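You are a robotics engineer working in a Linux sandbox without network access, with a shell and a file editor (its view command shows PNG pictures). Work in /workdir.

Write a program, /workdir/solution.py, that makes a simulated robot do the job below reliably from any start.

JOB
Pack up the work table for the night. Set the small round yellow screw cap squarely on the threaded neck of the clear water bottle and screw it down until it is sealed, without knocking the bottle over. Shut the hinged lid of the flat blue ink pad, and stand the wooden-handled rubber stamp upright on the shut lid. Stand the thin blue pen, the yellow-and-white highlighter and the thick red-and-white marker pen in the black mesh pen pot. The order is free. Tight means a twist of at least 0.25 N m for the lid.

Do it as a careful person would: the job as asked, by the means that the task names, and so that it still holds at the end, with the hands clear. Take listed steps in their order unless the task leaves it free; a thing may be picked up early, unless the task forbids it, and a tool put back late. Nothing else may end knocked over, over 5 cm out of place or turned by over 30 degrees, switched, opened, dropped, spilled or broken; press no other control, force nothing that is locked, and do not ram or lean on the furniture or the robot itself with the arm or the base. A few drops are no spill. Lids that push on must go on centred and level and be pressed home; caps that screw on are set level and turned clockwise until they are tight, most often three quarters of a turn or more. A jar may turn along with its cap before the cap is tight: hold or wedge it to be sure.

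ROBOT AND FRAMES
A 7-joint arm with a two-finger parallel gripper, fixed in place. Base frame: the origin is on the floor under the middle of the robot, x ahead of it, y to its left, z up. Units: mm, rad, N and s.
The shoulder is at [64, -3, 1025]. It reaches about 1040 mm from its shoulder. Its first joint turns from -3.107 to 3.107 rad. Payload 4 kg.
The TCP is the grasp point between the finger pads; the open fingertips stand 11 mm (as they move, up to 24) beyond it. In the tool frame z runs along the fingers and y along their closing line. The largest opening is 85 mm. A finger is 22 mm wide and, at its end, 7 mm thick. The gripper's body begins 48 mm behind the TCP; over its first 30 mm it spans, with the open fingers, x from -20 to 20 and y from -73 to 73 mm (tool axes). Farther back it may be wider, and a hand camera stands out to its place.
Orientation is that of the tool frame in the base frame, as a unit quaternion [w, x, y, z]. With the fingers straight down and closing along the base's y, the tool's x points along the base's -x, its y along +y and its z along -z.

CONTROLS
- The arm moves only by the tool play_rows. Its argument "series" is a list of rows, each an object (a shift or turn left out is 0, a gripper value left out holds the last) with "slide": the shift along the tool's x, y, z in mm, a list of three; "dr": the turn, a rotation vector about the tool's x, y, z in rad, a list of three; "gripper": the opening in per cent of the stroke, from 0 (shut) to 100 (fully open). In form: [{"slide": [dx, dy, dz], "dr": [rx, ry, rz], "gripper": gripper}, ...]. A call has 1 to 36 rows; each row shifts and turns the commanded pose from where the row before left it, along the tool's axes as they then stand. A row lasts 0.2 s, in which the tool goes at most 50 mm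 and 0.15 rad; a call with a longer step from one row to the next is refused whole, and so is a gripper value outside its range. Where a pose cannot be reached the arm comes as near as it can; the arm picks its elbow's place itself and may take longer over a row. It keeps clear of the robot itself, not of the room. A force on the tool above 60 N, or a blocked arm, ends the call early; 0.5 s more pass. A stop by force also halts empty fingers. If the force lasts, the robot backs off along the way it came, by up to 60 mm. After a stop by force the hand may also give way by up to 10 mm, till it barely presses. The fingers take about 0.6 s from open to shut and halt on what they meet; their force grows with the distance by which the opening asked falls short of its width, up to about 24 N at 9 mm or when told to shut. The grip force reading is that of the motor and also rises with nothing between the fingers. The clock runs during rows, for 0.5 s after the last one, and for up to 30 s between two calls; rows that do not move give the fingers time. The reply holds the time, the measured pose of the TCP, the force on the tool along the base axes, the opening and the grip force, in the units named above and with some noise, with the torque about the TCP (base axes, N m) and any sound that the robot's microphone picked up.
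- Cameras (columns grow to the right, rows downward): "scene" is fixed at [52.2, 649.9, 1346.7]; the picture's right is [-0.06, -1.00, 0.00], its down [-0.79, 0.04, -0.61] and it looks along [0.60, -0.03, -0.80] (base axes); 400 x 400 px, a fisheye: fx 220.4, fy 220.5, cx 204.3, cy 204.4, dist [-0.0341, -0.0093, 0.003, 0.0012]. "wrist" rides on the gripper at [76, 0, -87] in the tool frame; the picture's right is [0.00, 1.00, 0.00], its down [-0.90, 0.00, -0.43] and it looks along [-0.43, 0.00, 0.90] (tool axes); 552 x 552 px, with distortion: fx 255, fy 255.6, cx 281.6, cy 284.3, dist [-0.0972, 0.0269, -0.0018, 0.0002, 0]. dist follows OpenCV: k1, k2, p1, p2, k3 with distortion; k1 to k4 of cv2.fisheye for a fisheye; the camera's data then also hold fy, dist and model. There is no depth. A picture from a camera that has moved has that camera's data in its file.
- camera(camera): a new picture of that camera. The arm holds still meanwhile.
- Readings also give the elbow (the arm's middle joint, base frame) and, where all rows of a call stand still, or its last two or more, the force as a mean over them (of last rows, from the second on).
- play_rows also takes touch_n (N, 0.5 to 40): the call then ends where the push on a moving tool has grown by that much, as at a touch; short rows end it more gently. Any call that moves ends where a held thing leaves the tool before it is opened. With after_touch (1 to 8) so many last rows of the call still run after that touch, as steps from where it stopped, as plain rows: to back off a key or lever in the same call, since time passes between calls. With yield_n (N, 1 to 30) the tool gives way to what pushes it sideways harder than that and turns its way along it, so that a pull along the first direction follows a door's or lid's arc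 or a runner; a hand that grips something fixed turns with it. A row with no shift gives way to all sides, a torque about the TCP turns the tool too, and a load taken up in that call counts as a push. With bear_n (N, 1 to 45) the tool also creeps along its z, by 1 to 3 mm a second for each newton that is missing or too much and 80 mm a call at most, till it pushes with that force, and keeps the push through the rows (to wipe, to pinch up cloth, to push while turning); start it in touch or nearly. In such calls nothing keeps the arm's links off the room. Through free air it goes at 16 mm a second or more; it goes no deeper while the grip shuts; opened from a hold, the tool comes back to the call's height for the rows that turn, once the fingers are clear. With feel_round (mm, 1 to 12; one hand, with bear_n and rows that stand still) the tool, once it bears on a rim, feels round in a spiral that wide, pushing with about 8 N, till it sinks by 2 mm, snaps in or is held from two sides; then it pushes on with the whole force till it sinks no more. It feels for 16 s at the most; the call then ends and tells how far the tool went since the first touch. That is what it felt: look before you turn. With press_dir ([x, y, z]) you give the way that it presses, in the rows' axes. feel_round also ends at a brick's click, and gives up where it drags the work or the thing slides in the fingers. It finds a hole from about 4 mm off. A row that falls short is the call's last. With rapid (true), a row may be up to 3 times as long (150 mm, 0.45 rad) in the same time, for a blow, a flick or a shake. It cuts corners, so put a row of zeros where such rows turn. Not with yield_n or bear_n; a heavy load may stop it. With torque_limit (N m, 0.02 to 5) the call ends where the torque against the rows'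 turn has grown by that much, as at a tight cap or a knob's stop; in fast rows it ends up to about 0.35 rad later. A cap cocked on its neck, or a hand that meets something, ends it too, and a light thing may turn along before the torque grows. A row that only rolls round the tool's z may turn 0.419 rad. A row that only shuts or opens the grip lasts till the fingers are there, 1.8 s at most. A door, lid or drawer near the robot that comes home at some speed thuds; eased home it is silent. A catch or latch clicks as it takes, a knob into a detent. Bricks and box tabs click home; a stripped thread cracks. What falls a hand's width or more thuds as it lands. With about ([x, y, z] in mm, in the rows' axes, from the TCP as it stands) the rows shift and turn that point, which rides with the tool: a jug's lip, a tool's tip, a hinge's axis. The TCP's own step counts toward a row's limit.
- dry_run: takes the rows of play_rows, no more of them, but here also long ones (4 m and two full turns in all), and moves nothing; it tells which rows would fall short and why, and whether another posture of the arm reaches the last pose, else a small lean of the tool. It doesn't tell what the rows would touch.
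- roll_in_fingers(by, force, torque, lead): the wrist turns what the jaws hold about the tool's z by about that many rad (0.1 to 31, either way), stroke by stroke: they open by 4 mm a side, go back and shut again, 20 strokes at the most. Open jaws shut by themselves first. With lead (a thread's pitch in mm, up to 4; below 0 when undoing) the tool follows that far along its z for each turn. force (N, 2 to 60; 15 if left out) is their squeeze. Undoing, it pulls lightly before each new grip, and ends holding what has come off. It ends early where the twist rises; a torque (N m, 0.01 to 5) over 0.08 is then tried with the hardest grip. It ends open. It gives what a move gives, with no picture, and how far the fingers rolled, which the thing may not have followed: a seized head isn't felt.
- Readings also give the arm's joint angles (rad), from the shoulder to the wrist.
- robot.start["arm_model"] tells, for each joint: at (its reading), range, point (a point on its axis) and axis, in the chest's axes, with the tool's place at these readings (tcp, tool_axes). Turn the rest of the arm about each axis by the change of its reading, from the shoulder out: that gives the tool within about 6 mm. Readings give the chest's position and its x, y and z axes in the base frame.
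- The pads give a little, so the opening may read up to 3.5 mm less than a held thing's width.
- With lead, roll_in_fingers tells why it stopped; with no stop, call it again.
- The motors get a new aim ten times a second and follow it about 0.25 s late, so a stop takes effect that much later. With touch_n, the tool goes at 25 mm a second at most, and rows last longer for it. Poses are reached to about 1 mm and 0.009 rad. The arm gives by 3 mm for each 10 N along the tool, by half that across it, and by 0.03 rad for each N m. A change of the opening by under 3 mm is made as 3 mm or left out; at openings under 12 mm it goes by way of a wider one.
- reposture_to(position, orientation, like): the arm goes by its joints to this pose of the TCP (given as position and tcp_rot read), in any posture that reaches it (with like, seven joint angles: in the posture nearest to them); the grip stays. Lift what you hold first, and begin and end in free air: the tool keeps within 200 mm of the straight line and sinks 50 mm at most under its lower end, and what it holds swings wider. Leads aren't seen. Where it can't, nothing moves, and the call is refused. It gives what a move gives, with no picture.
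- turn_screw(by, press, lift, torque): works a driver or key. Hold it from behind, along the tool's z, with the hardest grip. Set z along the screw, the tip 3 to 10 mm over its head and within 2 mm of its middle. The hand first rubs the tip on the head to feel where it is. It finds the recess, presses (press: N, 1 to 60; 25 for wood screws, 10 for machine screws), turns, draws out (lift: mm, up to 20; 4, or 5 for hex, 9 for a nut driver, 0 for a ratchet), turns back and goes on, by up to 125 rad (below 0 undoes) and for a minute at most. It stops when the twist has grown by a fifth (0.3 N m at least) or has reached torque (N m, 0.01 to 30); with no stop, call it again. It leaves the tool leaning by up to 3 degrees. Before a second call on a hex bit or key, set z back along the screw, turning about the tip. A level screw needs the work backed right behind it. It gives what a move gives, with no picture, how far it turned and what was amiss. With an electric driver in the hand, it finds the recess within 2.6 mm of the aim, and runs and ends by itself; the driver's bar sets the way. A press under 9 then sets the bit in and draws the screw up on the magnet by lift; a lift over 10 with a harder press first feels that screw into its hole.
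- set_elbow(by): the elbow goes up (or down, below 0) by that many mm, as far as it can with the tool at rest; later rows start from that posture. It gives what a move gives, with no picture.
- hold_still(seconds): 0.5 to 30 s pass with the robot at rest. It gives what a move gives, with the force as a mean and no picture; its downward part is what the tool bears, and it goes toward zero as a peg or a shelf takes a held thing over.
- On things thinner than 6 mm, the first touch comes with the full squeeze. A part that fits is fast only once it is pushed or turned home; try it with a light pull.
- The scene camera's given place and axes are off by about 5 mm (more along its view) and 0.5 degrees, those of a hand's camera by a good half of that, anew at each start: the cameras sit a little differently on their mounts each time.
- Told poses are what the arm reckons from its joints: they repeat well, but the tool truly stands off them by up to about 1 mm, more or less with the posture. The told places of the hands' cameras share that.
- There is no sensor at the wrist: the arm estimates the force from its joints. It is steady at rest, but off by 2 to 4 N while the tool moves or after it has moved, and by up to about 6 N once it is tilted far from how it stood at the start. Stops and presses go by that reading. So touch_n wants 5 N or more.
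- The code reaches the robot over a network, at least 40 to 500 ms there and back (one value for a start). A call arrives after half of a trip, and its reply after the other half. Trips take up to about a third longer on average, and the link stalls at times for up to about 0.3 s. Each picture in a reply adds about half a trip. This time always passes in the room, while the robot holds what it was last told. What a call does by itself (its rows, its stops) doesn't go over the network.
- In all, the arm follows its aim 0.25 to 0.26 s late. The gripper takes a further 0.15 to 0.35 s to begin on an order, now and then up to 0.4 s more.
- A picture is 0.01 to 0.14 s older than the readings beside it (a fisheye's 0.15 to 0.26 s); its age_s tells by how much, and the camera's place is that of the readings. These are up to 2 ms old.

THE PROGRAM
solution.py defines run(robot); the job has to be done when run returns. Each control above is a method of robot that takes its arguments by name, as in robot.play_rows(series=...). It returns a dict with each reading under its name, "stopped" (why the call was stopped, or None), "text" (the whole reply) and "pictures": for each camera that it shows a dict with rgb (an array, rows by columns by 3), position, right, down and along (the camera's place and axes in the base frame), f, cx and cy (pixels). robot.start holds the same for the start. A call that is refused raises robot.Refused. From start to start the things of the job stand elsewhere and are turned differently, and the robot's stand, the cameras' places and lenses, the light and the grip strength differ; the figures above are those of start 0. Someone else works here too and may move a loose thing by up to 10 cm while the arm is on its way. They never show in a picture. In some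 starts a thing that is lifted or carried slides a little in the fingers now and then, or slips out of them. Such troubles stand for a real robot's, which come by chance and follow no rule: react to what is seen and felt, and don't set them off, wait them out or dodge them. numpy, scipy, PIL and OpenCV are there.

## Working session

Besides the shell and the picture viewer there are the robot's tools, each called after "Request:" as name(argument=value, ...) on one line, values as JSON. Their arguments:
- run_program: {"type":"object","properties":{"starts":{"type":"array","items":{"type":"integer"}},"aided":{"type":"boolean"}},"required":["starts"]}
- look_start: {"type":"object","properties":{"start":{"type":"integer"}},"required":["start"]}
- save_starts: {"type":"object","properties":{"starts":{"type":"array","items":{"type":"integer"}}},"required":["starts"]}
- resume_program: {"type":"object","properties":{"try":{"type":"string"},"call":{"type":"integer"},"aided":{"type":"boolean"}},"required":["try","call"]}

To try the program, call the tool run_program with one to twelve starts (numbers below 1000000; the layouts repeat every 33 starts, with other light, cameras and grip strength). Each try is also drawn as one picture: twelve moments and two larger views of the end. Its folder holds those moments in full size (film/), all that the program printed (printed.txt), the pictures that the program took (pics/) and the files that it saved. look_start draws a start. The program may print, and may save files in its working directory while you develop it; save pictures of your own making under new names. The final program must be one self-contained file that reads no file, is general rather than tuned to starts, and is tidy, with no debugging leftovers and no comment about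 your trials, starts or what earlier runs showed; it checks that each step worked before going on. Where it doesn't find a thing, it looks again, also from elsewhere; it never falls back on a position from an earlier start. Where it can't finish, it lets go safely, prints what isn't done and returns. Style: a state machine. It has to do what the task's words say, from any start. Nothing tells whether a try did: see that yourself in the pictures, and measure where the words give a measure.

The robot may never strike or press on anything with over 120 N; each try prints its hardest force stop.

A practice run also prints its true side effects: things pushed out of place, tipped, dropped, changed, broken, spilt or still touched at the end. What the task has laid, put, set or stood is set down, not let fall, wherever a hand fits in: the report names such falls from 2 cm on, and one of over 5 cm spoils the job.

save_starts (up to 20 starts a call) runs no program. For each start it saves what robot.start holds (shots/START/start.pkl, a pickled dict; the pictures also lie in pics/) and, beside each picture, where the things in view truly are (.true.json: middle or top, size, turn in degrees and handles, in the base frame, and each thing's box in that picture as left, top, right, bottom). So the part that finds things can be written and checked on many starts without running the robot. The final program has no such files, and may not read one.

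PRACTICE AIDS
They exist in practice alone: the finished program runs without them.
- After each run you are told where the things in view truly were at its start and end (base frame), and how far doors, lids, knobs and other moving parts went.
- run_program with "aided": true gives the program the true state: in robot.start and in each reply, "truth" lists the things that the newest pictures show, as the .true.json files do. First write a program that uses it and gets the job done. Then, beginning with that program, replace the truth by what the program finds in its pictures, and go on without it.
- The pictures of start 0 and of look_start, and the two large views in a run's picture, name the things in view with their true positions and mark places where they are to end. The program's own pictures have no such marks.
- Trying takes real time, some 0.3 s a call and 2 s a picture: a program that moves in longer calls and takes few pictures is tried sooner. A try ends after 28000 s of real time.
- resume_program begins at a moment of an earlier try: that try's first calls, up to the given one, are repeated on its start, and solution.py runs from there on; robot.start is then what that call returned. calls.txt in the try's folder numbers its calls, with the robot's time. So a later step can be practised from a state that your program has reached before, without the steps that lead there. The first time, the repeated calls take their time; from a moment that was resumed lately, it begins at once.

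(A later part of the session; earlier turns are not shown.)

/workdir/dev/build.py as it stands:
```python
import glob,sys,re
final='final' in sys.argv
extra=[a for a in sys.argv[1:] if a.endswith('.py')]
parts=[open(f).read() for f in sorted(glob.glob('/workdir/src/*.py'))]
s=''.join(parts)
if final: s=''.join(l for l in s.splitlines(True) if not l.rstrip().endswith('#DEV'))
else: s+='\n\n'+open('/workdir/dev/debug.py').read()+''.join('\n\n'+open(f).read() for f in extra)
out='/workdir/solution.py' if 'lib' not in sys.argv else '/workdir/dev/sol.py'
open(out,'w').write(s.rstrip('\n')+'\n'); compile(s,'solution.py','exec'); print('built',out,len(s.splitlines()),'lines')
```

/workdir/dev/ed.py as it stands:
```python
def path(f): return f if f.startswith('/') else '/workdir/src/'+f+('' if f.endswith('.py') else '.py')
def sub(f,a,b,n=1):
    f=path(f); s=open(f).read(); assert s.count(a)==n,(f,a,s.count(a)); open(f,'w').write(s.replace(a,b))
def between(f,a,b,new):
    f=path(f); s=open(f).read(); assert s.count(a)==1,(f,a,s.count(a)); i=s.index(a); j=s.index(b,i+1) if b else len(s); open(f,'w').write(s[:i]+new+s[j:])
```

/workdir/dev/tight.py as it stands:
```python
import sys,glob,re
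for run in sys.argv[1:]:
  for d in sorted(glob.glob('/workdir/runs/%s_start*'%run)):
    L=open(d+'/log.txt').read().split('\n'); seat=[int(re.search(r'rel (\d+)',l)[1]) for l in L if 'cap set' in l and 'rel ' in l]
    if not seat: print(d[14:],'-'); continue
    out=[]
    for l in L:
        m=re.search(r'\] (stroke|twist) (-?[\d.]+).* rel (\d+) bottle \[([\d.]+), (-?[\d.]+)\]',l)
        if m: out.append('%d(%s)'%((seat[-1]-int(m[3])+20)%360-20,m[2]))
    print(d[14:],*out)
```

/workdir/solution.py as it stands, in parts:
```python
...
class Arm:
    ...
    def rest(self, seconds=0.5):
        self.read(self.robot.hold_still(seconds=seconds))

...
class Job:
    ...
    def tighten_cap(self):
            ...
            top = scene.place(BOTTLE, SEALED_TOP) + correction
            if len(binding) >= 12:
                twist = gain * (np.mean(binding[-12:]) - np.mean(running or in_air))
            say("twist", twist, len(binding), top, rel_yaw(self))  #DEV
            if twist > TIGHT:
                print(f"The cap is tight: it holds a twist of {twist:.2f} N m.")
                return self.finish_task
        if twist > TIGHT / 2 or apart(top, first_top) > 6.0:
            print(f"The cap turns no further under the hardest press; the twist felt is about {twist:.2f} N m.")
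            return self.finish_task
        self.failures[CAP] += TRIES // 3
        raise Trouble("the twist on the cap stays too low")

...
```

Request:
run_program(starts=[210,229,276,295,225], aided=true)

```text
start 210: the program ran to its end; ended at 398 s after 218 calls; force stops 0; side effects: none; picture: runs/061_start210/film.png
truly, at the start (base frame, mm): water bottle middle [784.0, 201.0, 886.0], turned -150.0 degrees; ink pad lid middle [469.0, 429.0, 822.0], turned to 110.0 degrees (shut 0.0, open 180.0); rubber stamp middle [650.0, 206.0, 817.0], turned 128.0 degrees; ink pad middle [520.0, 444.0, 786.0], turned 106.0 degrees; pen middle [474.0, 6.0, 785.0], turned 110.0 degrees; pen pot middle [714.0, 88.0, 829.0], turned 19.0 degrees; highlighter middle [590.0, -97.0, 788.0], turned 0.0 degrees; marker pen middle [491.0, -151.0, 789.0], turned 0.0 degrees; marker pen cap middle [492.0, -99.0, 789.0], turned 0.0 degrees; highlighter cap middle [591.0, -50.0, 788.0], turned 0.0 degrees; kitchen scale tare button middle [694.0, -225.0, 799.0], slid to -0.0 (shut 0.0, open 2.0); lid middle [560.0, 200.0, 786.0], turned -90.0 degrees
truly, at the end (base frame, mm): water bottle middle [773.0, 200.0, 886.0], turned 35.0 degrees; ink pad lid middle [469.0, 429.0, 822.0], turned to 110.0 degrees (shut 0.0, open 180.0); rubber stamp middle [650.0, 206.0, 817.0], turned 128.0 degrees; ink pad middle [520.0, 444.0, 786.0], turned 106.0 degrees; pen middle [474.0, 6.0, 785.0], turned 110.0 degrees; pen pot middle [714.0, 88.0, 829.0], turned 19.0 degrees; highlighter middle [590.0, -97.0, 788.0], turned 0.0 degrees; marker pen middle [491.0, -151.0, 789.0], turned 0.0 degrees; lid middle [773.0, 200.0, 990.0], turned -172.0 degrees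; poetry book cover middle [780.0, 416.0, 811.0], turned to -0.0 degrees (shut 0.0, open 180.0); book middle [780.0, 412.0, 795.0], turned -90.0 degrees; sponge middle [975.0, 235.0, 796.0]; book label middle [932.0, 400.0, 780.0], turned -90.0 degrees; paste tub lid middle [1015.0, 370.0, 826.0], turned -90.0 degrees; highlighter cap middle [591.0, -50.0, 788.0], turned 0.0 degrees; paste tub middle [1015.0, 370.0, 804.0], turned -90.0 degrees
truly, parts that move: ink pad lid turns from 0 (shut) to 180 (open) degrees: 110 at the start, 110 to 110 on the way, 110 at the end; kitchen scale tare button slides from 0 (shut) to 2 (open) mm: -0 at the start, -0 to -0 on the way, -0 at the end; poetry book cover turns from 0 (shut) to 180 (open) degrees: -0 at the start, -0 to -0 on the way, -0 at the end; left table drawer slides from 0 (shut) to 330 (open) mm: 0 at the start, 0 to 0 on the way, 0 at the end; middle table drawer slides from 0 (shut) to 330 (open) mm: 0 at the start, 0 to 0 on the way, 0 at the end; desk fan vanes turns from 0 (shut) to 180 (open) degrees: -0 at the start, -0 to -0 on the way, -0 at the end
The cap is tight: it holds a twist of 0.25 N m.

start 229: the program ran to its end; ended at 582 s after 319 calls; force stops 0; side effects: none; picture: runs/061_start229/film.png
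truly, at the start (base frame, mm): water bottle middle [794.0, 243.0, 886.0], turned -92.0 degrees; ink pad lid middle [469.0, 426.0, 822.0], turned to 110.0 degrees (shut 0.0, open 180.0); rubber stamp middle [634.0, 276.0, 817.0], turned -173.0 degrees; ink pad middle [522.0, 423.0, 786.0], turned 86.0 degrees; pen middle [684.0, 95.0, 785.0], turned 90.0 degrees; pen pot middle [793.0, 112.0, 829.0], turned 168.0 degrees; highlighter middle [590.0, -47.0, 788.0], turned 0.0 degrees; marker pen middle [491.0, -101.0, 789.0], turned 0.0 degrees
truly, at the end (base frame, mm): water bottle middle [785.0, 240.0, 886.0], turned -56.0 degrees; ink pad lid middle [469.0, 426.0, 822.0], turned to 110.0 degrees (shut 0.0, open 180.0); rubber stamp middle [634.0, 276.0, 817.0], turned -173.0 degrees; ink pad middle [522.0, 423.0, 786.0], turned 86.0 degrees; pen middle [684.0, 95.0, 785.0], turned 90.0 degrees; pen pot middle [793.0, 112.0, 829.0], turned 168.0 degrees; highlighter middle [590.0, -47.0, 788.0], turned 0.0 degrees; marker pen middle [491.0, -101.0, 789.0], turned 0.0 degrees; lid middle [785.0, 240.0, 990.0], turned 114.0 degrees; poetry book cover middle [780.0, 466.0, 811.0], turned to -0.0 degrees (shut 0.0, open 180.0); book middle [780.0, 462.0, 795.0], turned -90.0 degrees; sponge middle [975.0, 285.0, 796.0]; highlighter cap middle [591.0, 0.0, 788.0], turned 0.0 degrees; spray bottle trigger middle [967.0, -16.0, 1005.0], turned to -0.0 degrees (shut 0.0, open 20.0); book label middle [932.0, 450.0, 780.0], turned -90.0 degrees; pencil middle [965.0, 110.0, 784.0], turned -81.0 degrees
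truly, parts that move: ink pad lid turns from 0 (shut) to 180 (open) degrees: 110 at the start, 110 to 110 on the way, 110 at the end; poetry book cover turns from 0 (shut) to 180 (open) degrees: -0 at the start, -0 to -0 on the way, -0 at the end; middle table drawer slides from 0 (shut) to 330 (open) mm: 0 at the start, 0 to 0 on the way, 0 at the end; left table drawer slides from 0 (shut) to 330 (open) mm: 0 at the start, 0 to 0 on the way, 0 at the end; desk fan vanes turns from 0 (shut) to 180 (open) degrees: -0 at the start, -0 to -0 on the way, -0 at the end; desk fan speed dial turns from 0 (shut) to 120 (open) degrees: 0 at the start, 0 to 0 on the way, 0 at the end; spray bottle trigger turns from 0 (shut) to 20 (open) degrees: -0 at the start, -0 to -0 on the way, -0 at the end
Trouble with sealing the bottle: it slipped out of the fingers.
The cap turns no further under the hardest press; the twist felt is about 0.14 N m.

start 276: the program ran to its end; ended at 517 s after 321 calls; force stops 0; side effects: none; picture: runs/061_start276/film.png
truly, at the start (base frame, mm): water bottle middle [784.0, 201.0, 886.0], turned -150.0 degrees; ink pad lid middle [469.0, 429.0, 822.0], turned to 110.0 degrees (shut 0.0, open 180.0); rubber stamp middle [650.0, 206.0, 817.0], turned 128.0 degrees; ink pad middle [520.0, 444.0, 786.0], turned 106.0 degrees; pen middle [474.0, 6.0, 785.0], turned 110.0 degrees; pen pot middle [714.0, 88.0, 829.0], turned 19.0 degrees; highlighter middle [591.0, -97.0, 788.0], turned 0.0 degrees; marker pen middle [491.0, -151.0, 789.0], turned 0.0 degrees; marker pen cap middle [492.0, -98.0, 789.0], turned 0.0 degrees
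truly, at the end (base frame, mm): water bottle middle [777.0, 206.0, 886.0], turned -14.0 degrees; ink pad lid middle [469.0, 429.0, 822.0], turned to 110.0 degrees (shut 0.0, open 180.0); rubber stamp middle [650.0, 206.0, 817.0], turned 128.0 degrees; ink pad middle [520.0, 444.0, 786.0], turned 106.0 degrees; pen middle [474.0, 6.0, 785.0], turned 110.0 degrees; pen pot middle [714.0, 88.0, 829.0], turned 19.0 degrees; highlighter middle [591.0, -97.0, 788.0], turned 0.0 degrees; marker pen middle [491.0, -151.0, 789.0], turned 0.0 degrees; lid middle [777.0, 206.0, 990.0], turned -169.0 degrees; poetry book cover middle [780.0, 417.0, 811.0], turned to -0.0 degrees (shut 0.0, open 180.0); book middle [780.0, 412.0, 795.0], turned -90.0 degrees; sponge middle [975.0, 235.0, 796.0]; book label middle [932.0, 400.0, 780.0], turned -90.0 degrees; paste tub lid middle [1015.0, 370.0, 826.0], turned -90.0 degrees; paste tub middle [1015.0, 370.0, 804.0], turned -90.0 degrees; highlighter cap middle [591.0, -50.0, 788.0], turned 0.0 degrees
truly, parts that move: ink pad lid turns from 0 (shut) to 180 (open) degrees: 110 at the start, 110 to 110 on the way, 110 at the end; poetry book cover turns from 0 (shut) to 180 (open) degrees: -0 at the start, -0 to -0 on the way, -0 at the end; middle table drawer slides from 0 (shut) to 330 (open) mm: 0 at the start, 0 to 0 on the way, 0 at the end; kitchen scale tare button slides from 0 (shut) to 2 (open) mm: -0 at the start, -0 to -0 on the way, -0 at the end; desk fan vanes turns from 0 (shut) to 180 (open) degrees: -0 at the start, -0 to -0 on the way, -0 at the end
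Trouble with sealing the bottle: it slipped out of the fingers.
The cap is tight: it holds a twist of 0.27 N m.

start 295: the program ran to its end; ended at 552 s after 286 calls; force stops 0; side effects: none; picture: runs/061_start295/film.png
truly, at the start (base frame, mm): water bottle middle [794.0, 243.0, 886.0], turned -92.0 degrees; ink pad lid middle [469.0, 426.0, 822.0], turned to 110.0 degrees (shut 0.0, open 180.0); rubber stamp middle [634.0, 276.0, 817.0], turned -173.0 degrees; ink pad middle [522.0, 423.0, 786.0], turned 86.0 degrees; pen middle [684.0, 95.0, 785.0], turned 90.0 degrees; pen pot middle [793.0, 112.0, 829.0], turned 168.0 degrees; highlighter middle [590.0, -47.0, 788.0], turned 0.0 degrees; marker pen middle [491.0, -101.0, 789.0], turned 0.0 degrees
truly, at the end (base frame, mm): water bottle middle [782.0, 234.0, 886.0], turned -57.0 degrees; ink pad lid middle [469.0, 426.0, 822.0], turned to 110.0 degrees (shut 0.0, open 180.0); rubber stamp middle [634.0, 276.0, 817.0], turned -173.0 degrees; ink pad middle [522.0, 423.0, 786.0], turned 86.0 degrees; pen middle [684.0, 95.0, 785.0], turned 90.0 degrees; pen pot middle [793.0, 112.0, 829.0], turned 168.0 degrees; highlighter middle [590.0, -47.0, 788.0], turned 0.0 degrees; marker pen middle [491.0, -101.0, 789.0], turned 0.0 degrees; lid middle [782.0, 234.0, 990.0], turned 118.0 degrees; poetry book cover middle [780.0, 466.0, 811.0], turned to -0.0 degrees (shut 0.0, open 180.0); book middle [780.0, 462.0, 795.0], turned -90.0 degrees; highlighter cap middle [591.0, 0.0, 788.0], turned 0.0 degrees; sponge middle [975.0, 285.0, 796.0]; spray bottle trigger middle [967.0, -16.0, 1005.0], turned to -0.0 degrees (shut 0.0, open 20.0); book label middle [932.0, 450.0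, 780.0], turned -90.0 degrees; pencil middle [965.0, 110.0, 784.0], turned -81.0 degrees
truly, parts that move: ink pad lid turns from 0 (shut) to 180 (open) degrees: 110 at the start, 110 to 110 on the way, 110 at the end; poetry book cover turns from 0 (shut) to 180 (open) degrees: -0 at the start, -0 to -0 on the way, -0 at the end; middle table drawer slides from 0 (shut) to 330 (open) mm: 0 at the start, 0 to 0 on the way, 0 at the end; desk fan vanes turns from 0 (shut) to 180 (open) degrees: -0 at the start, -0 to -0 on the way, -0 at the end; desk fan speed dial turns from 0 (shut) to 120 (open) degrees: 0 at the start, 0 to 0 on the way, 0 at the end; spray bottle trigger turns from 0 (shut) to 20 (open) degrees: -0 at the start, -0 to -0 on the way, -0 at the end
The cap turns no further under the hardest press; the twist felt is about 0.16 N m.

start 225: the program ran to its end; ended at 206 s after 125 calls; force stops 0; side effects: none; picture: runs/061_start225/film.png
truly, at the start (base frame, mm): water bottle middle [450.0, 365.0, 886.0], turned -58.0 degrees; ink pad lid middle [324.0, 495.0, 822.0], turned to 110.0 degrees (shut 0.0, open 180.0); rubber stamp middle [419.0, 175.0, 817.0], turned 32.0 degrees; ink pad middle [370.0, 523.0, 786.0], turned 121.0 degrees; pen middle [530.0, 55.0, 785.0], turned 7.0 degrees; pen pot middle [718.0, 124.0, 829.0], turned 50.0 degrees; highlighter middle [490.0, -47.0, 788.0], turned 0.0 degrees; marker pen middle [391.0, -101.0, 789.0], turned 0.0 degrees; marker pen cap middle [392.0, -49.0, 789.0], turned 0.0 degrees; highlighter cap middle [491.0, 0.0, 788.0], turned 0.0 degrees; kitchen scale tare button middle [594.0, -175.0, 799.0], slid to -0.0 (shut 0.0, open 2.0); kitchen scale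 middle [680.0, -120.0, 789.0], turned -90.0 degrees; index card middle [605.0, -300.0, 780.0], turned -85.0 degrees; spray bottle trigger middle [867.0, -16.0, 1005.0], turned to -0.0 degrees (shut 0.0, open 20.0)
truly, at the end (base frame, mm): water bottle middle [446.0, 362.0, 886.0], turned 132.0 degrees; ink pad lid middle [324.0, 495.0, 822.0], turned to 110.0 degrees (shut 0.0, open 180.0); rubber stamp middle [419.0, 175.0, 817.0], turned 32.0 degrees; ink pad middle [370.0, 523.0, 786.0], turned 121.0 degrees; pen middle [530.0, 55.0, 785.0], turned 7.0 degrees; pen pot middle [718.0, 124.0, 829.0], turned 50.0 degrees; highlighter middle [490.0, -47.0, 788.0], turned 0.0 degrees; marker pen middle [391.0, -101.0, 789.0], turned 0.0 degrees; lid middle [446.0, 362.0, 990.0], turned 18.0 degrees; highlighter cap middle [491.0, 0.0, 788.0], turned 0.0 degrees; marker pen cap middle [392.0, -49.0, 789.0], turned 0.0 degrees; poetry book cover middle [680.0, 466.0, 811.0], turned to -0.0 degrees (shut 0.0, open 180.0); book middle [680.0, 462.0, 795.0], turned -90.0 degrees
truly, parts that move: ink pad lid turns from 0 (shut) to 180 (open) degrees: 110 at the start, 110 to 110 on the way, 110 at the end; kitchen scale tare button slides from 0 (shut) to 2 (open) mm: -0 at the start, -0 to -0 on the way, -0 at the end; spray bottle trigger turns from 0 (shut) to 20 (open) degrees: -0 at the start, -0 to -0 on the way, -0 at the end; poetry book cover turns from 0 (shut) to 180 (open) degrees: -0 at the start, -0 to -0 on the way, -0 at the end; desk fan vanes turns from 0 (shut) to 180 (open) degrees: -0 at the start, -0 to -0 on the way, -0 at the end; middle table drawer slides from 0 (shut) to 330 (open) mm: 0 at the start, 0 to 0 on the way, 0 at the end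; left table drawer slides from 0 (shut) to 330 (open) mm: 0 at the start, 0 to 0 on the way, 0 at the end
The cap is tight: it holds a twist of 0.30 N m.
```

```bash
cd /workdir && python3 dev/tight.py 061 | cut -c1-260; for s in 229 295; do echo "--- $s"; grep -E "palm|twist|pinpoint|cap set|stroke|go " runs/061_start$s/log.txt | cut -c1-200 | tail -32; done
```

```text
061_start210 41(0.80) 91(0.00) 142(0.00) 191(0.00) 241(0.00) 264(0.00) 268(0.00) 271(0.00) 270(0.25)
061_start225 215(3.80) 270(0.00) 271(0.30)
061_start229 41(0.80) 92(0.00) 141(0.00) 192(0.00) 241(0.00) 263(0.00) 267(0.00) 270(0.00) 270(0.16) 271(0.13) 270(0.13) 270(0.14)
061_start276 42(0.80) 92(0.00) 141(0.00) 192(0.00) 242(0.00) 265(0.00) 267(0.00) 270(0.00) 271(0.24) 271(0.27)
061_start295 41(0.80) 91(0.00) 141(0.00) 191(0.00) 241(0.00) 261(0.00) 265(0.00) 267(0.00) 270(0.25) 270(0.24) 270(0.23) 270(0.16)
--- 229
[119] go 1 room 27.11 cost 26.07 [0.46,0.78,0.,1.37,-0.,0.99,-0.46]
[131] go 1 room 10.85 cost 8.60 [0.46,0.7,0.,1.28,-0.,1.17,0.41]
[161] go 2 room 28.89 cost 2.73 [0.21,0.87,0.,0.53,-0.21,1.39,-2.6]
[183] pinpoint [794.6,242.3,0.2,1.1] 0.31 [0.67, 0.65, 0.76] [794.0, 243.0, 886.0] axis [0.28,0.27,-0.92]
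[197] cap set True [-0.13,0.4,-6.6] [0.9,-0.7,-0.6] rel 80 bottle [795.0, 243.0] yaw -92 tilt 0 cap [795.0, 243.0, 993.0] tilt 0 []
[202] stroke 0.80 [-0.2,0.2,205.7] [0.9,0.9,-0.2] rel 39 bottle [795.0, 243.0] yaw -92 tilt 0 cap [795.0, 243.0, 993.0] tilt 0 []
[208] go 1 room 22.63 cost 8.40 [0.14,0.69,0.,0.95,-0.41,1.05,-2.35]
[230] pinpoint [795.9,243.7,0.5,1.6] 0.24 [0.84, 0.95, 0.99] [795.0, 243.0, 886.0] axis [0.39,0.4,-0.83]
[247] palm 27.67 [4.3,1.1,26.7] [0.32,-1.38,-1.21] 0.15 [0.21,0.17,0.1]
[258] twist 0.00 0 [795.8,243.5,996.8] rel 348 bottle [795.0, 243.0] yaw -92 tilt 0 cap [795.0, 243.0, 992.0] tilt 0 []
[280] palm 27.34 [4.5,0.4,26.6] [0.05,-1.5,-1.25] 0.28 [0.15,0.2,0.19]
[290] twist 0.00 0 [795.7,243.1,996.8] rel 299 bottle [795.0, 243.0] yaw -94 tilt 0 cap [795.0, 243.0, 991.0] tilt 0 []
[310] palm 27.23 [3.7,1.8,25.5] [-0.72,-1.15,-1.46] 0.19 [0.27,0.23,0.1]
[321] twist 0.00 0 [795.8,242.7,996.8] rel 248 bottle [795.0, 242.0] yaw -94 tilt 0 cap [795.0, 242.0, 991.0] tilt 0 []
[342] palm 27.05 [4.2,-0.9,26.4] [0.15,-1.45,-1.11] 0.27 [0.,0.08,0.13]
[353] twist 0.00 0 [795.6,242.3,996.8] rel 199 bottle [795.0, 242.0] yaw -96 tilt 0 cap [795.0, 242.0, 990.0] tilt 0 []
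[372] palm 27.00 [0.1,1.2,24.8] [-0.84,-1.02,-1.02] 0.05 [0.16,0.31,0.34]
[383] twist 0.00 3 [794.2,241.6,996.8] rel 177 bottle [793.0, 241.0] yaw -123 tilt 0 cap [793.0, 241.0, 990.0] tilt 0 []
[402] palm 26.97 [0.5,0.4,24.7] [-0.72,-0.82,-0.92] 0.25 [0.21,0.13,0.25]
[413] twist 0.00 6 [793.2,241.9,996.8] rel 173 bottle [793.0, 242.0] yaw -169 tilt 0 cap [793.0, 242.0, 990.0] tilt 0 []
[432] palm 26.99 [-0.7,-0.9,26.] [-1.22,-1.28,-0.84] 0.01 [0.32,0.38,0.18]
[443] twist 0.00 9 [792.3,241.5,996.8] rel 170 bottle [792.0, 241.0] yaw 144 tilt 0 cap [792.0, 241.0, 990.0] tilt 0 []
[464] palm 26.98 [-2.7,2.,26.2] [-0.73,-1.03,-0.72] 0.11 [0.34,0.29,0.15]
[475] twist 0.16 12 [790.9,241.6,996.8] rel 170 bottle [790.0, 241.0] yaw 94 tilt 0 cap [790.0, 241.0, 990.0] tilt 0 []
[497] palm 27.01 [0.6,0.2,27.3] [-1.13,-1.63,-1.12] 0.05 [0.17,0.09,0.32]
[508] twist 0.13 15 [789.,240.9,996.8] rel 169 bottle [788.0, 241.0] yaw 45 tilt 0 cap [788.0, 241.0, 990.0] tilt 0 []
[528] palm 27.08 [-1.9,-0.6,28.9] [-0.8,-2.12,-0.73] 0.20 [0.25,0.23,0.09]
[540] twist 0.13 18 [787.4,239.5,996.8] rel 170 bottle [787.0, 239.0] yaw -5 tilt 0 cap [787.0, 239.0, 990.0] tilt 0 []
[561] palm 27.15 [-1.,0.2,24.8] [-1.23,-0.54,-1.04] 0.16 [0.31,0.36,0.27]
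[572] twist 0.14 21 [786.,240.3,996.8] rel 170 bottle [785.0, 240.0] yaw -56 tilt 0 cap [785.0, 240.0, 990.0] tilt 0 []
[572] go 1 room 61.39 cost 0.88 [0.18,0.67,0.,0.81,-0.2,1.32,0.54]
[575] go 1 room 76.77 cost 0.69 [0.63,0.65,0.,1.,0.53,1.19,-1.1]
--- 295
[83] go 2 room 33.66 cost 1.96 [0.17,0.72,0.,0.92,-0.33,1.06,-2.46]
[106] pinpoint [794.6,242.9,1.2,1.3] 0.18 [0.67, 0.67, 0.68] [794.0, 243.0, 886.0] axis [0.38,0.35,-0.85]
[120] cap set True [0.07,0.2,0.3] [-0.9,-0.6,-0.6] rel 85 bottle [794.0, 243.0] yaw -92 tilt 0 cap [795.0, 244.0, 1000.0] tilt 0 []
[128] cap set True [1.17,-0.2,0.] [-0.9,-0.3,-0.3] rel 85 bottle [794.0, 243.0] yaw -92 tilt 0 cap [795.0, 243.0, 1000.0] tilt 0 []
[136] cap set True [-0.53,-1.,-6.5] [0.3,-0.7,0.] rel 85 bottle [794.0, 242.0] yaw -92 tilt 0 cap [794.0, 242.0, 993.0] tilt 0 []
[141] stroke 0.80 [0.2,0.1,205.8] [0.2,-1.6,1.9] rel 44 bottle [794.0, 242.0] yaw -92 tilt 0 cap [794.0, 242.0, 993.0] tilt 0 []
[148] go 1 room 22.66 cost 8.37 [0.13,0.69,0.,0.95,-0.41,1.05,-2.35]
[170] pinpoint [794.5,241.8,1.2,1.3] 0.18 [0.84, 0.94, 0.98] [793.0, 241.0, 886.0] axis [0.4,0.4,-0.82]
[188] palm 27.92 [3.4,0.3,25.9] [-0.6,-0.87,-1.13] 0.30 [0.,0.13,0.12]
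[200] twist 0.00 0 [794.6,241.9,997.] rel 354 bottle [793.0, 241.0] yaw -93 tilt 0 cap [793.0, 241.0, 992.0] tilt 0 []
[224] palm 27.59 [3.6,-1.,27.7] [0.12,-1.25,-0.71] 0.19 [0.12,0.15,0.15]
[236] twist 0.00 0 [793.7,241.4,997.] rel 304 bottle [793.0, 241.0] yaw -94 tilt 0 cap [793.0, 241.0, 991.0] tilt 0 []
[259] palm 27.41 [1.9,1.3,24.8] [0.49,-0.7,-1.15] 0.19 [0.05,0.3,0.14]
[271] twist 0.00 0 [793.8,241.2,997.] rel 254 bottle [793.0, 240.0] yaw -96 tilt 0 cap [793.0, 240.0, 991.0] tilt 0 []
[292] palm 27.26 [4.6,-1.,24.8] [0.13,-1.48,-1.03] 0.15 [0.18,0.1,0.18]
[303] twist 0.00 0 [793.4,240.7,997.] rel 204 bottle [793.0, 240.0] yaw -97 tilt 0 cap [793.0, 240.0, 990.0] tilt 0 []
[327] palm 27.14 [-0.6,-1.2,26.6] [-1.29,-1.65,-1.03] 0.05 [0.31,0.11,0.3]
[339] twist 0.00 3 [790.8,239.6,997.] rel 184 bottle [790.0, 239.0] yaw -127 tilt 0 cap [790.0, 239.0, 990.0] tilt 0 []
[363] palm 27.24 [-2.,-1.5,26.6] [-0.34,-1.74,-0.61] 0.18 [0.2,0.27,0.24]
[374] twist 0.00 6 [790.2,238.5,997.] rel 180 bottle [789.0, 238.0] yaw -174 tilt 0 cap [789.0, 238.0, 990.0] tilt 0 []
[394] palm 27.20 [-0.6,-0.1,25.7] [-0.78,-0.54,-0.74] 0.09 [0.41,0.29,0.43]
[407] twist 0.00 9 [789.,238.8,997.] rel 178 bottle [788.0, 238.0] yaw 139 tilt 0 cap [788.0, 238.0, 990.0] tilt 0 []
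[429] palm 27.16 [-3.2,-1.7,27.3] [-1.06,-1.36,-0.74] 0.19 [0.34,0.33,0.27]
[441] twist 0.25 12 [786.9,238.2,997.] rel 175 bottle [786.0, 238.0] yaw 92 tilt 0 cap [786.0, 238.0, 990.0] tilt 0 []
[462] palm 27.26 [-1.6,-1.2,27.2] [-0.45,-1.03,-0.71] 0.14 [0.2,0.25,0.24]
[474] twist 0.24 15 [785.3,238.1,997.] rel 175 bottle [785.0, 237.0] yaw 42 tilt 0 cap [785.0, 237.0, 990.0] tilt 0 []
[496] palm 27.28 [-1.8,-0.3,27.5] [-0.48,-0.89,-0.62] 0.26 [0.18,0.29,0.13]
[508] twist 0.23 18 [783.7,237.5,997.] rel 175 bottle [783.0, 237.0] yaw -8 tilt 0 cap [783.0, 237.0, 990.0] tilt 0 []
[528] palm 27.37 [-0.7,-0.7,27.3] [-0.71,-2.45,-0.8] 0.25 [0.21,0.22,0.22]
[541] twist 0.16 21 [782.5,235.,997.] rel 175 bottle [782.0, 234.0] yaw -57 tilt 0 cap [782.0, 234.0, 990.0] tilt 0 []
[541] go 1 room 61.80 cost 0.88 [0.17,0.65,0.,0.83,-0.2,1.31,0.55]
[544] go 1 room 77.17 cost 0.62 [0.63,0.63,0.,1.02,0.53,1.17,-1.11]
```

```bash
cd /workdir && python3 - <<'EOF'
import sys; sys.path.insert(0,'dev')
from ed import *
sub('80_job','''            print(f"The cap turns no further under the hardest press; the twist felt is about {twist:.2f} N m.")
''','''            print(f"The cap binds and takes the bottle along under the hardest press; twist at rest: {twist:.2f} N m.")
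''')
EOF
rm -rf bak/src_061; cp -r src bak/src_061; python3 dev/build.py final && python3 dev/lint.py; awk 'length>120 {print FILENAME": "FNR": "length}' solution.py; grep -n "DEV\|say(\|note(self\|keep(\|report(\|watched(\|open(" solution.py | head; wc -l solution.py
```

```text
built /workdir/solution.py 2087 lines
undefined set()
unused set()
attrs never read set()
2087 solution.py
```

```bash
cd /workdir && cat src/10_geometry.py src/40_camera.py src/50_things.py
```

```text
# ---------------------------------------------------------------------------- geometry

def turn(vector):
    return Rotation.from_rotvec(vector).as_matrix()


def turn_between(first, second):
    """The rotation vector, in base axes, that takes one orientation to another."""
    return Rotation.from_matrix(second @ np.swapaxes(first, -1, -2)).as_rotvec()


def level(heading):
    """The level unit vector with this heading."""
    return np.array([math.cos(heading), math.sin(heading), 0.0])


def at_height(place, z):
    return np.array([place[0], place[1], z], float)


def apart(first, second):
    """The level distance between two places."""
    return math.hypot(first[0] - second[0], first[1] - second[1])


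def gap(first, second):
    """The least level gap between two sets of circles, each given as x, y, radius."""
    return min((apart(a, b) - a[2] - b[2] for a in first for b in second), default=np.inf)


def wrapped(angle):
    return (angle + math.pi) % (2 * math.pi) - math.pi


def bearing(place):
    return math.atan2(place[1], place[0])


def aimed(heading, tilt=0.0):
    """Fingers down, the camera on the side of heading, the tips leaning that way by tilt."""
    upright = np.column_stack([level(heading), level(heading - math.pi / 2), -UP])
    return upright @ turn([0.0, tilt, 0.0])


@dataclass(frozen=True)
class Pose:
    p: np.ndarray
    R: np.ndarray

    @staticmethod
    def putting(tool_point, place, R):
        """The pose with orientation R that brings a point of the tool to a place."""
        return Pose(np.asarray(place, float) - R @ np.asarray(tool_point, float), R)

    def to_base(self, points):
        return np.asarray(points, float) @ self.R.T + self.p

    def to_tool(self, points):
        return (np.asarray(points, float) - self.p) @ self.R

    def carrying(self, inner):
        """Where something is that has the pose inner in these axes."""
        return Pose(self.to_base(inner.p), self.R @ inner.R)

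    def seeing(self, other):
        """Another pose, in these axes."""
        return Pose(self.to_tool(other.p), self.R.T @ other.R)

    def shifted(self, by):
        return Pose(self.p + by, self.R)

    def raised(self, by):
        return self.shifted(by * UP)

    def backed(self, by):
        return self.shifted(-by * self.R[:, 2])

    def swung(self, vector, about):
        rotation = turn(vector)
        return Pose(about + rotation @ (self.p - about), rotation @ self.R)

    def towards(self, other, share):
        return Pose(self.p + share * (other.p - self.p),
                    turn(share * turn_between(self.R, other.R)) @ self.R)

    def off(self, other):
        """The distance and the angle to another pose."""
        return np.linalg.norm(other.p - self.p), np.linalg.norm(turn_between(self.R, other.R))


# ---------------------------------------------------------------------------- the hand camera

def box(x, y, z):
    """The corners of a box, given its range along each axis."""
    return np.array(list(itertools.product(x, y, z)), float)


def fill_outline(canvas, pixels, value):
    """Fill the convex outline of some points, placed to a sixteenth of a pixel."""
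    outline = cv2.convexHull(np.rint(np.clip(pixels, -4000, 4000) * 16).astype(np.int32))
    cv2.fillConvexPoly(canvas, outline, value, cv2.LINE_8, 4)


def sample(picture, pixels):
    """The values of a picture at these pixels; zero outside it."""
    u, v = (pixels[..., i].astype(np.float32).reshape(-1, pixels.shape[-2]) for i in (0, 1))
    return cv2.remap(picture, u, v, cv2.INTER_LINEAR).reshape(pixels.shape[:-1] + picture.shape[2:])


def hand_outline(width):
    """Convex pieces, in tool axes, that cover what the camera sees of its own hand."""
    tip, half = fingertip(width), width / 2
    pad = box((-12.0, 12.0), (half - 1.0, half + 9.0), (tip - 40.0, tip + 1.5))
    link = np.vstack([box((-15.0, 15.0), (half + 3.0, half + 20.0), (tip - 36.0,)),
                      box((-20.0, 20.0), (half / 2 + 5.0, 76.0), (-52.0, -62.0))])
    knuckle = np.vstack([box((-21.0, 21.0), (half + 2.0, half + 14.0), (tip - 38.0,)),
                         box((-21.0, 21.0), (2.0, 40.0), (-70.0,))])
    body = np.vstack([box((-21.0, 21.0), (-42.0, 42.0), (-47.0,)), box((-40.0, 42.0), (-76.0, 76.0), (-88.0,))])
    return [body] + [piece * (1, side, 1) for piece in (pad, link, knuckle) for side in (-1, 1)]


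class View:
    """A picture of the hand camera with its lens and its place."""

    def __init__(self, picture, tool, width, cast):
        self.rgb = np.asarray(picture["rgb"])
        self.size = self.rgb.shape[:2]
        self.tool = tool
        self.told = self.camera = Pose(np.array(picture["position"], float),
                                       Rotation.from_matrix(np.column_stack(
                                           [picture[axis] for axis in ("right", "down", "along")])).as_matrix())
        self.focal = np.array([picture["f"], picture.get("fy", picture["f"])])
        self.centre = np.array([picture["cx"], picture["cy"]])
        self.dist = np.array(picture.get("dist", np.zeros(5)), float)
        self.free = np.ones(self.size, np.uint8)
        self.evidence = []
        self.hide([tool.to_base(piece) for piece in hand_outline(width)])
        self.evidence = colour_evidence(self, cast)

    def hide(self, pieces):
        """Leave out the part of the picture that these convex pieces cover."""
        hidden = np.zeros(self.size, np.uint8)
        for piece in pieces:
            fill_outline(hidden, self.project(piece), 1)
        self.free = self.free & (1 - cv2.dilate(hidden, np.ones((5, 5), np.uint8)))
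        self.evidence = [layer * self.free for layer in self.evidence]

    def set_mount(self, mount):
        """Correct the told place by the mount's error: a turn and a shift in the camera's axes."""
        self.camera = Pose(self.told.to_base(mount[3:]), self.told.R @ turn(mount[:3]))

    def project(self, points):
        local = self.camera.to_tool(points)
        depth = np.maximum(local[..., 2], 0.5 * np.hypot(local[..., 0], local[..., 1]) + 1e-6)
        x, y = local[..., 0] / depth, local[..., 1] / depth
        k1, k2, p1, p2, k3 = self.dist
        r2 = x * x + y * y
        scale = 1.0 + r2 * (k1 + r2 * (k2 + r2 * k3)) + 2.0 * (p1 * y + p2 * x)
        return np.stack([x * scale + p2 * r2, y * scale + p1 * r2], -1) * self.focal + self.centre

    def sights(self, pixels):
        """The directions of pixels, in the camera's axes."""
        plain = ((pixels - self.centre) / self.focal).reshape(-1, 1, 2).astype(float)
        flat = cv2.undistortPointsIter(plain, np.eye(3), self.dist, None, None, (cv2.TERM_CRITERIA_COUNT, 12, 0))
        return np.concatenate([flat, np.ones((len(flat), 1, 1))], 2).reshape(pixels.shape[:-1] + (3,))

    def meet_level(self, sights, z):
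        """Where lines of sight come down to the height z."""
        rays = sights @ self.camera.R.T
        return self.camera.p + rays * ((z - self.camera.p[2]) / np.minimum(rays[..., 2:], -0.05))

    def pixel_grid(self, step):
        rows, columns = np.mgrid[0:self.size[0]:step, 0:self.size[1]:step]
        return np.dstack([columns, rows]).astype(float)

    def texture(self, fine, coarse):
        """The picture's detail between two scales, at an even contrast."""
        grey = np.log(self.rgb.astype(np.float32).sum(2) + 30.0)
        detail = cv2.GaussianBlur(grey, (0, 0), fine) - cv2.GaussianBlur(grey, (0, 0), coarse)
        return detail / np.sqrt(cv2.GaussianBlur(detail ** 2, (0, 0), 2.0 * coarse) + 1e-4)


def sweep_for_table(views):
    """The height at which the pictures agree best with each other."""
    textures = [view.texture(3.0, 10.0) * view.free for view in views]
    grid = views[0].pixel_grid(6)
    sights = views[0].sights(grid)
    heights = min(view.camera.p[2] for view in views) - np.arange(250.0, 750.0, 6.0)
    agreement = np.zeros(len(heights))
    for first, second in itertools.combinations(range(len(views)), 2):
        own = sample(textures[first], grid)
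        for i, z in enumerate(heights):
            other = sample(textures[second], views[second].project(views[first].meet_level(sights, z)))
            agreement[i] += (own * other).sum()
    return heights[np.argmax(agreement)]


def match_table(first, second, table):
    """The lines of sight from two views to the same spots on the table top."""
    grid = first.pixel_grid(1)
    into_second = second.project(first.meet_level(first.sights(grid), table))
    shared = cv2.erode(first.free & sample(second.free, into_second), np.ones((21, 21), np.uint8), borderValue=0)
    own, other = (np.clip(128.0 + 45.0 * texture, 0, 255).astype(np.uint8) for texture in
                  (first.texture(1.0, 5.0), sample(second.texture(1.0, 5.0), into_second)))
    spots = cv2.goodFeaturesToTrack(own, 400, 0.02, 10, mask=shared, blockSize=9)
    if spots is None:
        return np.zeros((2, 0, 3))
    found, _, error = cv2.calcOpticalFlowPyrLK(own, other, spots, None, winSize=(21, 21), maxLevel=2)
    back = cv2.calcOpticalFlowPyrLK(other, own, found, None, winSize=(21, 21), maxLevel=2)[0]
    good = (np.linalg.norm(back - spots, axis=2)[:, 0] < 0.3) & (error[:, 0] < 30.0)
    if not good.any():
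        return np.zeros((2, 0, 3))
    there = second.project(first.meet_level(first.sights(found[good, 0]), table))
    return first.sights(spots[good, 0]), second.sights(there)


def calibrate(views):
    """The mount's error and the table's height that make the pictures of the table top agree."""
    spread = np.array([0.005, 0.005, 0.005, 2.5, 2.5, 2.5])
    best = np.r_[np.zeros(6), sweep_for_table(views)]
    for tolerance in (0.01, 0.003, 0.002):
        matches = [(first, second, *match_table(first, second, best[6]))
                   for first, second in itertools.combinations(views, 2)]

        def misfit(guess):
            for view in views:
                view.set_mount(guess[:6] * spread)
            gaps = np.concatenate([(first.meet_level(a, guess[6]) - second.meet_level(b, guess[6]))[:, :2]
                                   / (first.camera.p[2] - guess[6]) for first, second, a, b in matches])
            return np.r_[np.arctan(gaps / tolerance).ravel(), guess[:6]]

        best = least_squares(misfit, best).x
    agreeing = np.sum(np.abs(misfit(best)) < 0.6) // 2
    say("calib", agreeing, best[:3] * spread[:3] * 57.3, best[3:6] * spread[3:], best[6])  #DEV
    if agreeing < 150:
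        raise Trouble("the pictures of the table do not agree")
    return best[:6] * spread, best[6]


# ---------------------------------------------------------------------------- the things

def turned(*profile):
    """A convex round body about z, from (height, radius) pairs."""
    angles = np.linspace(0.0, 2 * math.pi, 20, endpoint=False)
    return np.array([(radius * math.cos(a), radius * math.sin(a), z) for z, radius in profile for a in angles])


def hoop(inner, outer, bottom, top):
    """A ring about z, as convex pieces."""
    corners = np.stack([turned((z, radius)) for radius in (inner, outer) for z in (bottom, top)], 1)
    return list(np.hstack([corners, np.roll(corners, 1, 0)]))


@dataclass(frozen=True, eq=False)
class Thing:
    """A thing in one of the forms in which it can rest. Its origin is in the part that is searched for."""
    name: str
    pieces: list        # (colour, convex piece) pairs that pictures are compared with; the main colour comes first
    bulk: np.ndarray    # (x, y, z, radius): balls that cover a loose thing, or else tops of upright cylinders
    rest: float         # the height of its origin over what it rests on
    radius: float       # half its largest extent
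    sure: float         # the least agreement with the pictures that counts as finding it
    width: float = 0.0  # its width between the fingers, if it is a loose thing
    headings: int = 1   # in how many headings it is searched for
    pitch: float = 0.0  # how far it is turned from upright

    def at(self, pose):
        return [(colour, pose.to_base(piece)) for colour, piece in self.pieces]

    def posts_at(self, pose):
        """Upright cylinders (x, y, radius, top) that the hand keeps off."""
        centres, radii = pose.to_base(self.bulk[:, :3]), self.bulk[:, 3]
        return list(np.column_stack([centres[:, :2], radii, centres[:, 2] + radii * (self.width > 0.0)]))


def upright(name, rest, pieces, bulk, **more):
    """A thing whose pieces and bulk are given from its foot up."""
    return Thing(name, [(colour, piece - rest * UP) for colour, piece in pieces],
                 np.array(bulk, float) - (0.0, 0.0, rest, 0.0), rest, **more)


def lying_pen(name, length, radius, sure, *bands):
    along = np.linspace(radius - length / 2, length / 2 - radius, 8)
    return Thing(name, [(colour, turned((start, radius), (end, radius))) for colour, start, end in bands],
                 np.array([(0.0, 0.0, z, radius + 1.0) for z in along]), radius, length / 2, sure,
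                 width=2 * radius, headings=36, pitch=-math.pi / 2)


NECK_TOP, CAP_SEAT, SEALED_TOP = 213.0, 207.0, 217.0
POT_INSIDE, POT_FLOOR, POT_RIM, PEN_TOPS = 36.0, 7.0, 98.0, 150.0
PAD_HEIGHT = 15.5
HINGE, LID_REACH, LID_THICKNESS = np.array([0.0, 36.0, 0.0]), 72.0, 6.5

CAP = upright("cap", 6.5, [("yellow", turned((0.0, 16.0), (11.5, 16.0), (13.0, 14.5)))],
              [(x, y, 6.5, 8.0) for x in (-7, 7) for y in (-7, 7)], radius=16.0, sure=0.8, width=32.0)
OPEN_CAP = replace(CAP, pitch=-math.pi)
CAP_ON_EDGE = replace(CAP, pitch=-math.pi / 2, rest=16.0, headings=18)

BOTTLE = upright("bottle", 199.0, [("yellow", piece) for piece in hoop(14.0, 16.3, 196.7, 201.7)],
                 [(0, 0, 170, 33), (0, 0, 190, 25), (0, 0, 220, 17)], radius=33.0, sure=0.3)
CAPPED_BOTTLE = upright("bottle", 212.0, [("yellow", turned((196.7, 16.3), (201.7, 16.3))),
                                          ("yellow", turned((205.0, 16.0), (216.5, 16.0), (218.0, 14.5)))],
                        [(0, 0, 170, 33), (0, 0, 190, 25), (0, 0, 220, 17)], radius=33.0, sure=0.7)

POT = upright("pen pot", 5.0, [("black", piece) for piece in [turned((0.0, 39.0), (POT_FLOOR, 39.0)),
                                                             *hoop(POT_INSIDE, 40.5, POT_RIM - 5.0, POT_RIM)]],
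              [(0, 0, POT_RIM, 41)], radius=41.0, sure=0.48)
FILLED_POT = replace(POT, sure=0.34)

STAMP = upright("stamp", 62.0, [("maroon", turned((20.0, 6.5), (40.0, 6.5))),
                                ("maroon", turned((38.0, 6.5), (52.0, 11.5), (63.0, 13.6), (70.0, 12.0), (75.0, 6.0)))],
                [(0, 0, 62, 14), (0, 0, 38, 10), *((x, y, 11, 15) for x in (-16, 16) for y in (-16, 16))],
                radius=37.0, sure=0.6, width=28.0)
LYING_STAMP = replace(STAMP, pitch=-math.pi / 2, rest=13.6, radius=45.0, headings=24)
STAMP_ON_END = replace(LYING_STAMP, pitch=LYING_STAMP.pitch - 0.38)

PAD_BULK = [(x, y, PAD_HEIGHT, 23) for x in (-38, 0, 38) for y in (-19, 19)]
SHUT_PAD = upright("ink pad", 9.0, [("grey", box((-55.0, 55.0), (-36.0, 36.0), (0.0, PAD_HEIGHT)))],
                   PAD_BULK, radius=66.0, sure=0.6, headings=36)
STAMPED_PAD = replace(SHUT_PAD, sure=0.38)
PAD = upright("ink pad", 9.0, [("blue", box((-50.3, 50.3), (-31.0, 31.0), (10.0,))),
                               ("black", box((-55.0, 55.0), (-36.0, 36.0), (0.0, 8.0)))],
              PAD_BULK + [(x, 52, 82, 20) for x in (-42, -14, 14, 42)], radius=66.0, sure=0.55, headings=36)

MARKER = lying_pen("marker pen", 134.0, 9.0, 0.5, ("red", -67.0, -51.0), ("white", -51.0, 13.0), ("red", 13.0, 67.0))
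HIGHLIGHTER = lying_pen("highlighter", 121.0, 8.5, 0.5,
                        ("yellow", -60.5, -45.0), ("white", -45.0, 11.0), ("yellow", 11.0, 60.5))
THIN_PEN = lying_pen("thin pen", 142.0, 5.0, 0.42, ("blue", -62.0, 22.0), ("black", 22.0, 54.0))
PENS = (MARKER, HIGHLIGHTER, THIN_PEN)

FORMS = {CAP: [CAP, CAP_ON_EDGE], STAMP: [STAMP, LYING_STAMP, STAMP_ON_END], PAD: [PAD, SHUT_PAD],
         BOTTLE: [BOTTLE, CAPPED_BOTTLE]}
RIGHTED = {OPEN_CAP: CAP_ON_EDGE, CAP_ON_EDGE: CAP, LYING_STAMP: STAMP, STAMP_ON_END: STAMP}


def lid_pose(angle):
    """The axes of the pad's lid when it is open by angle: from the hinge, -y runs along it and z out of its back."""
    return Pose(HINGE, turn([-angle, 0.0, 0.0]))


@dataclass(frozen=True)
class Sighting:
    """How a thing rests, and how well its shape suits the pictures there."""
    form: Thing
    x: float
    y: float
    support: float
    heading: float = 0.0
    pitch: float = 0.0
    lid: float = 0.0
    agreement: float = 0.0

    @property
    def pose(self):
        return Pose(np.array([self.x, self.y, self.support + self.form.rest]),
                    turn(self.heading * UP) @ turn([0.0, self.form.pitch + self.pitch, 0.0]))

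    def pieces(self):
        pose = self.pose
        pieces = self.form.at(pose)
        if self.form is PAD:
            lid = box((-55.0, 55.0), (-LID_REACH, 0.0), (0.0, LID_THICKNESS))
            pieces.append(("black", pose.carrying(lid_pose(self.lid)).to_base(lid)))
        return pieces
```

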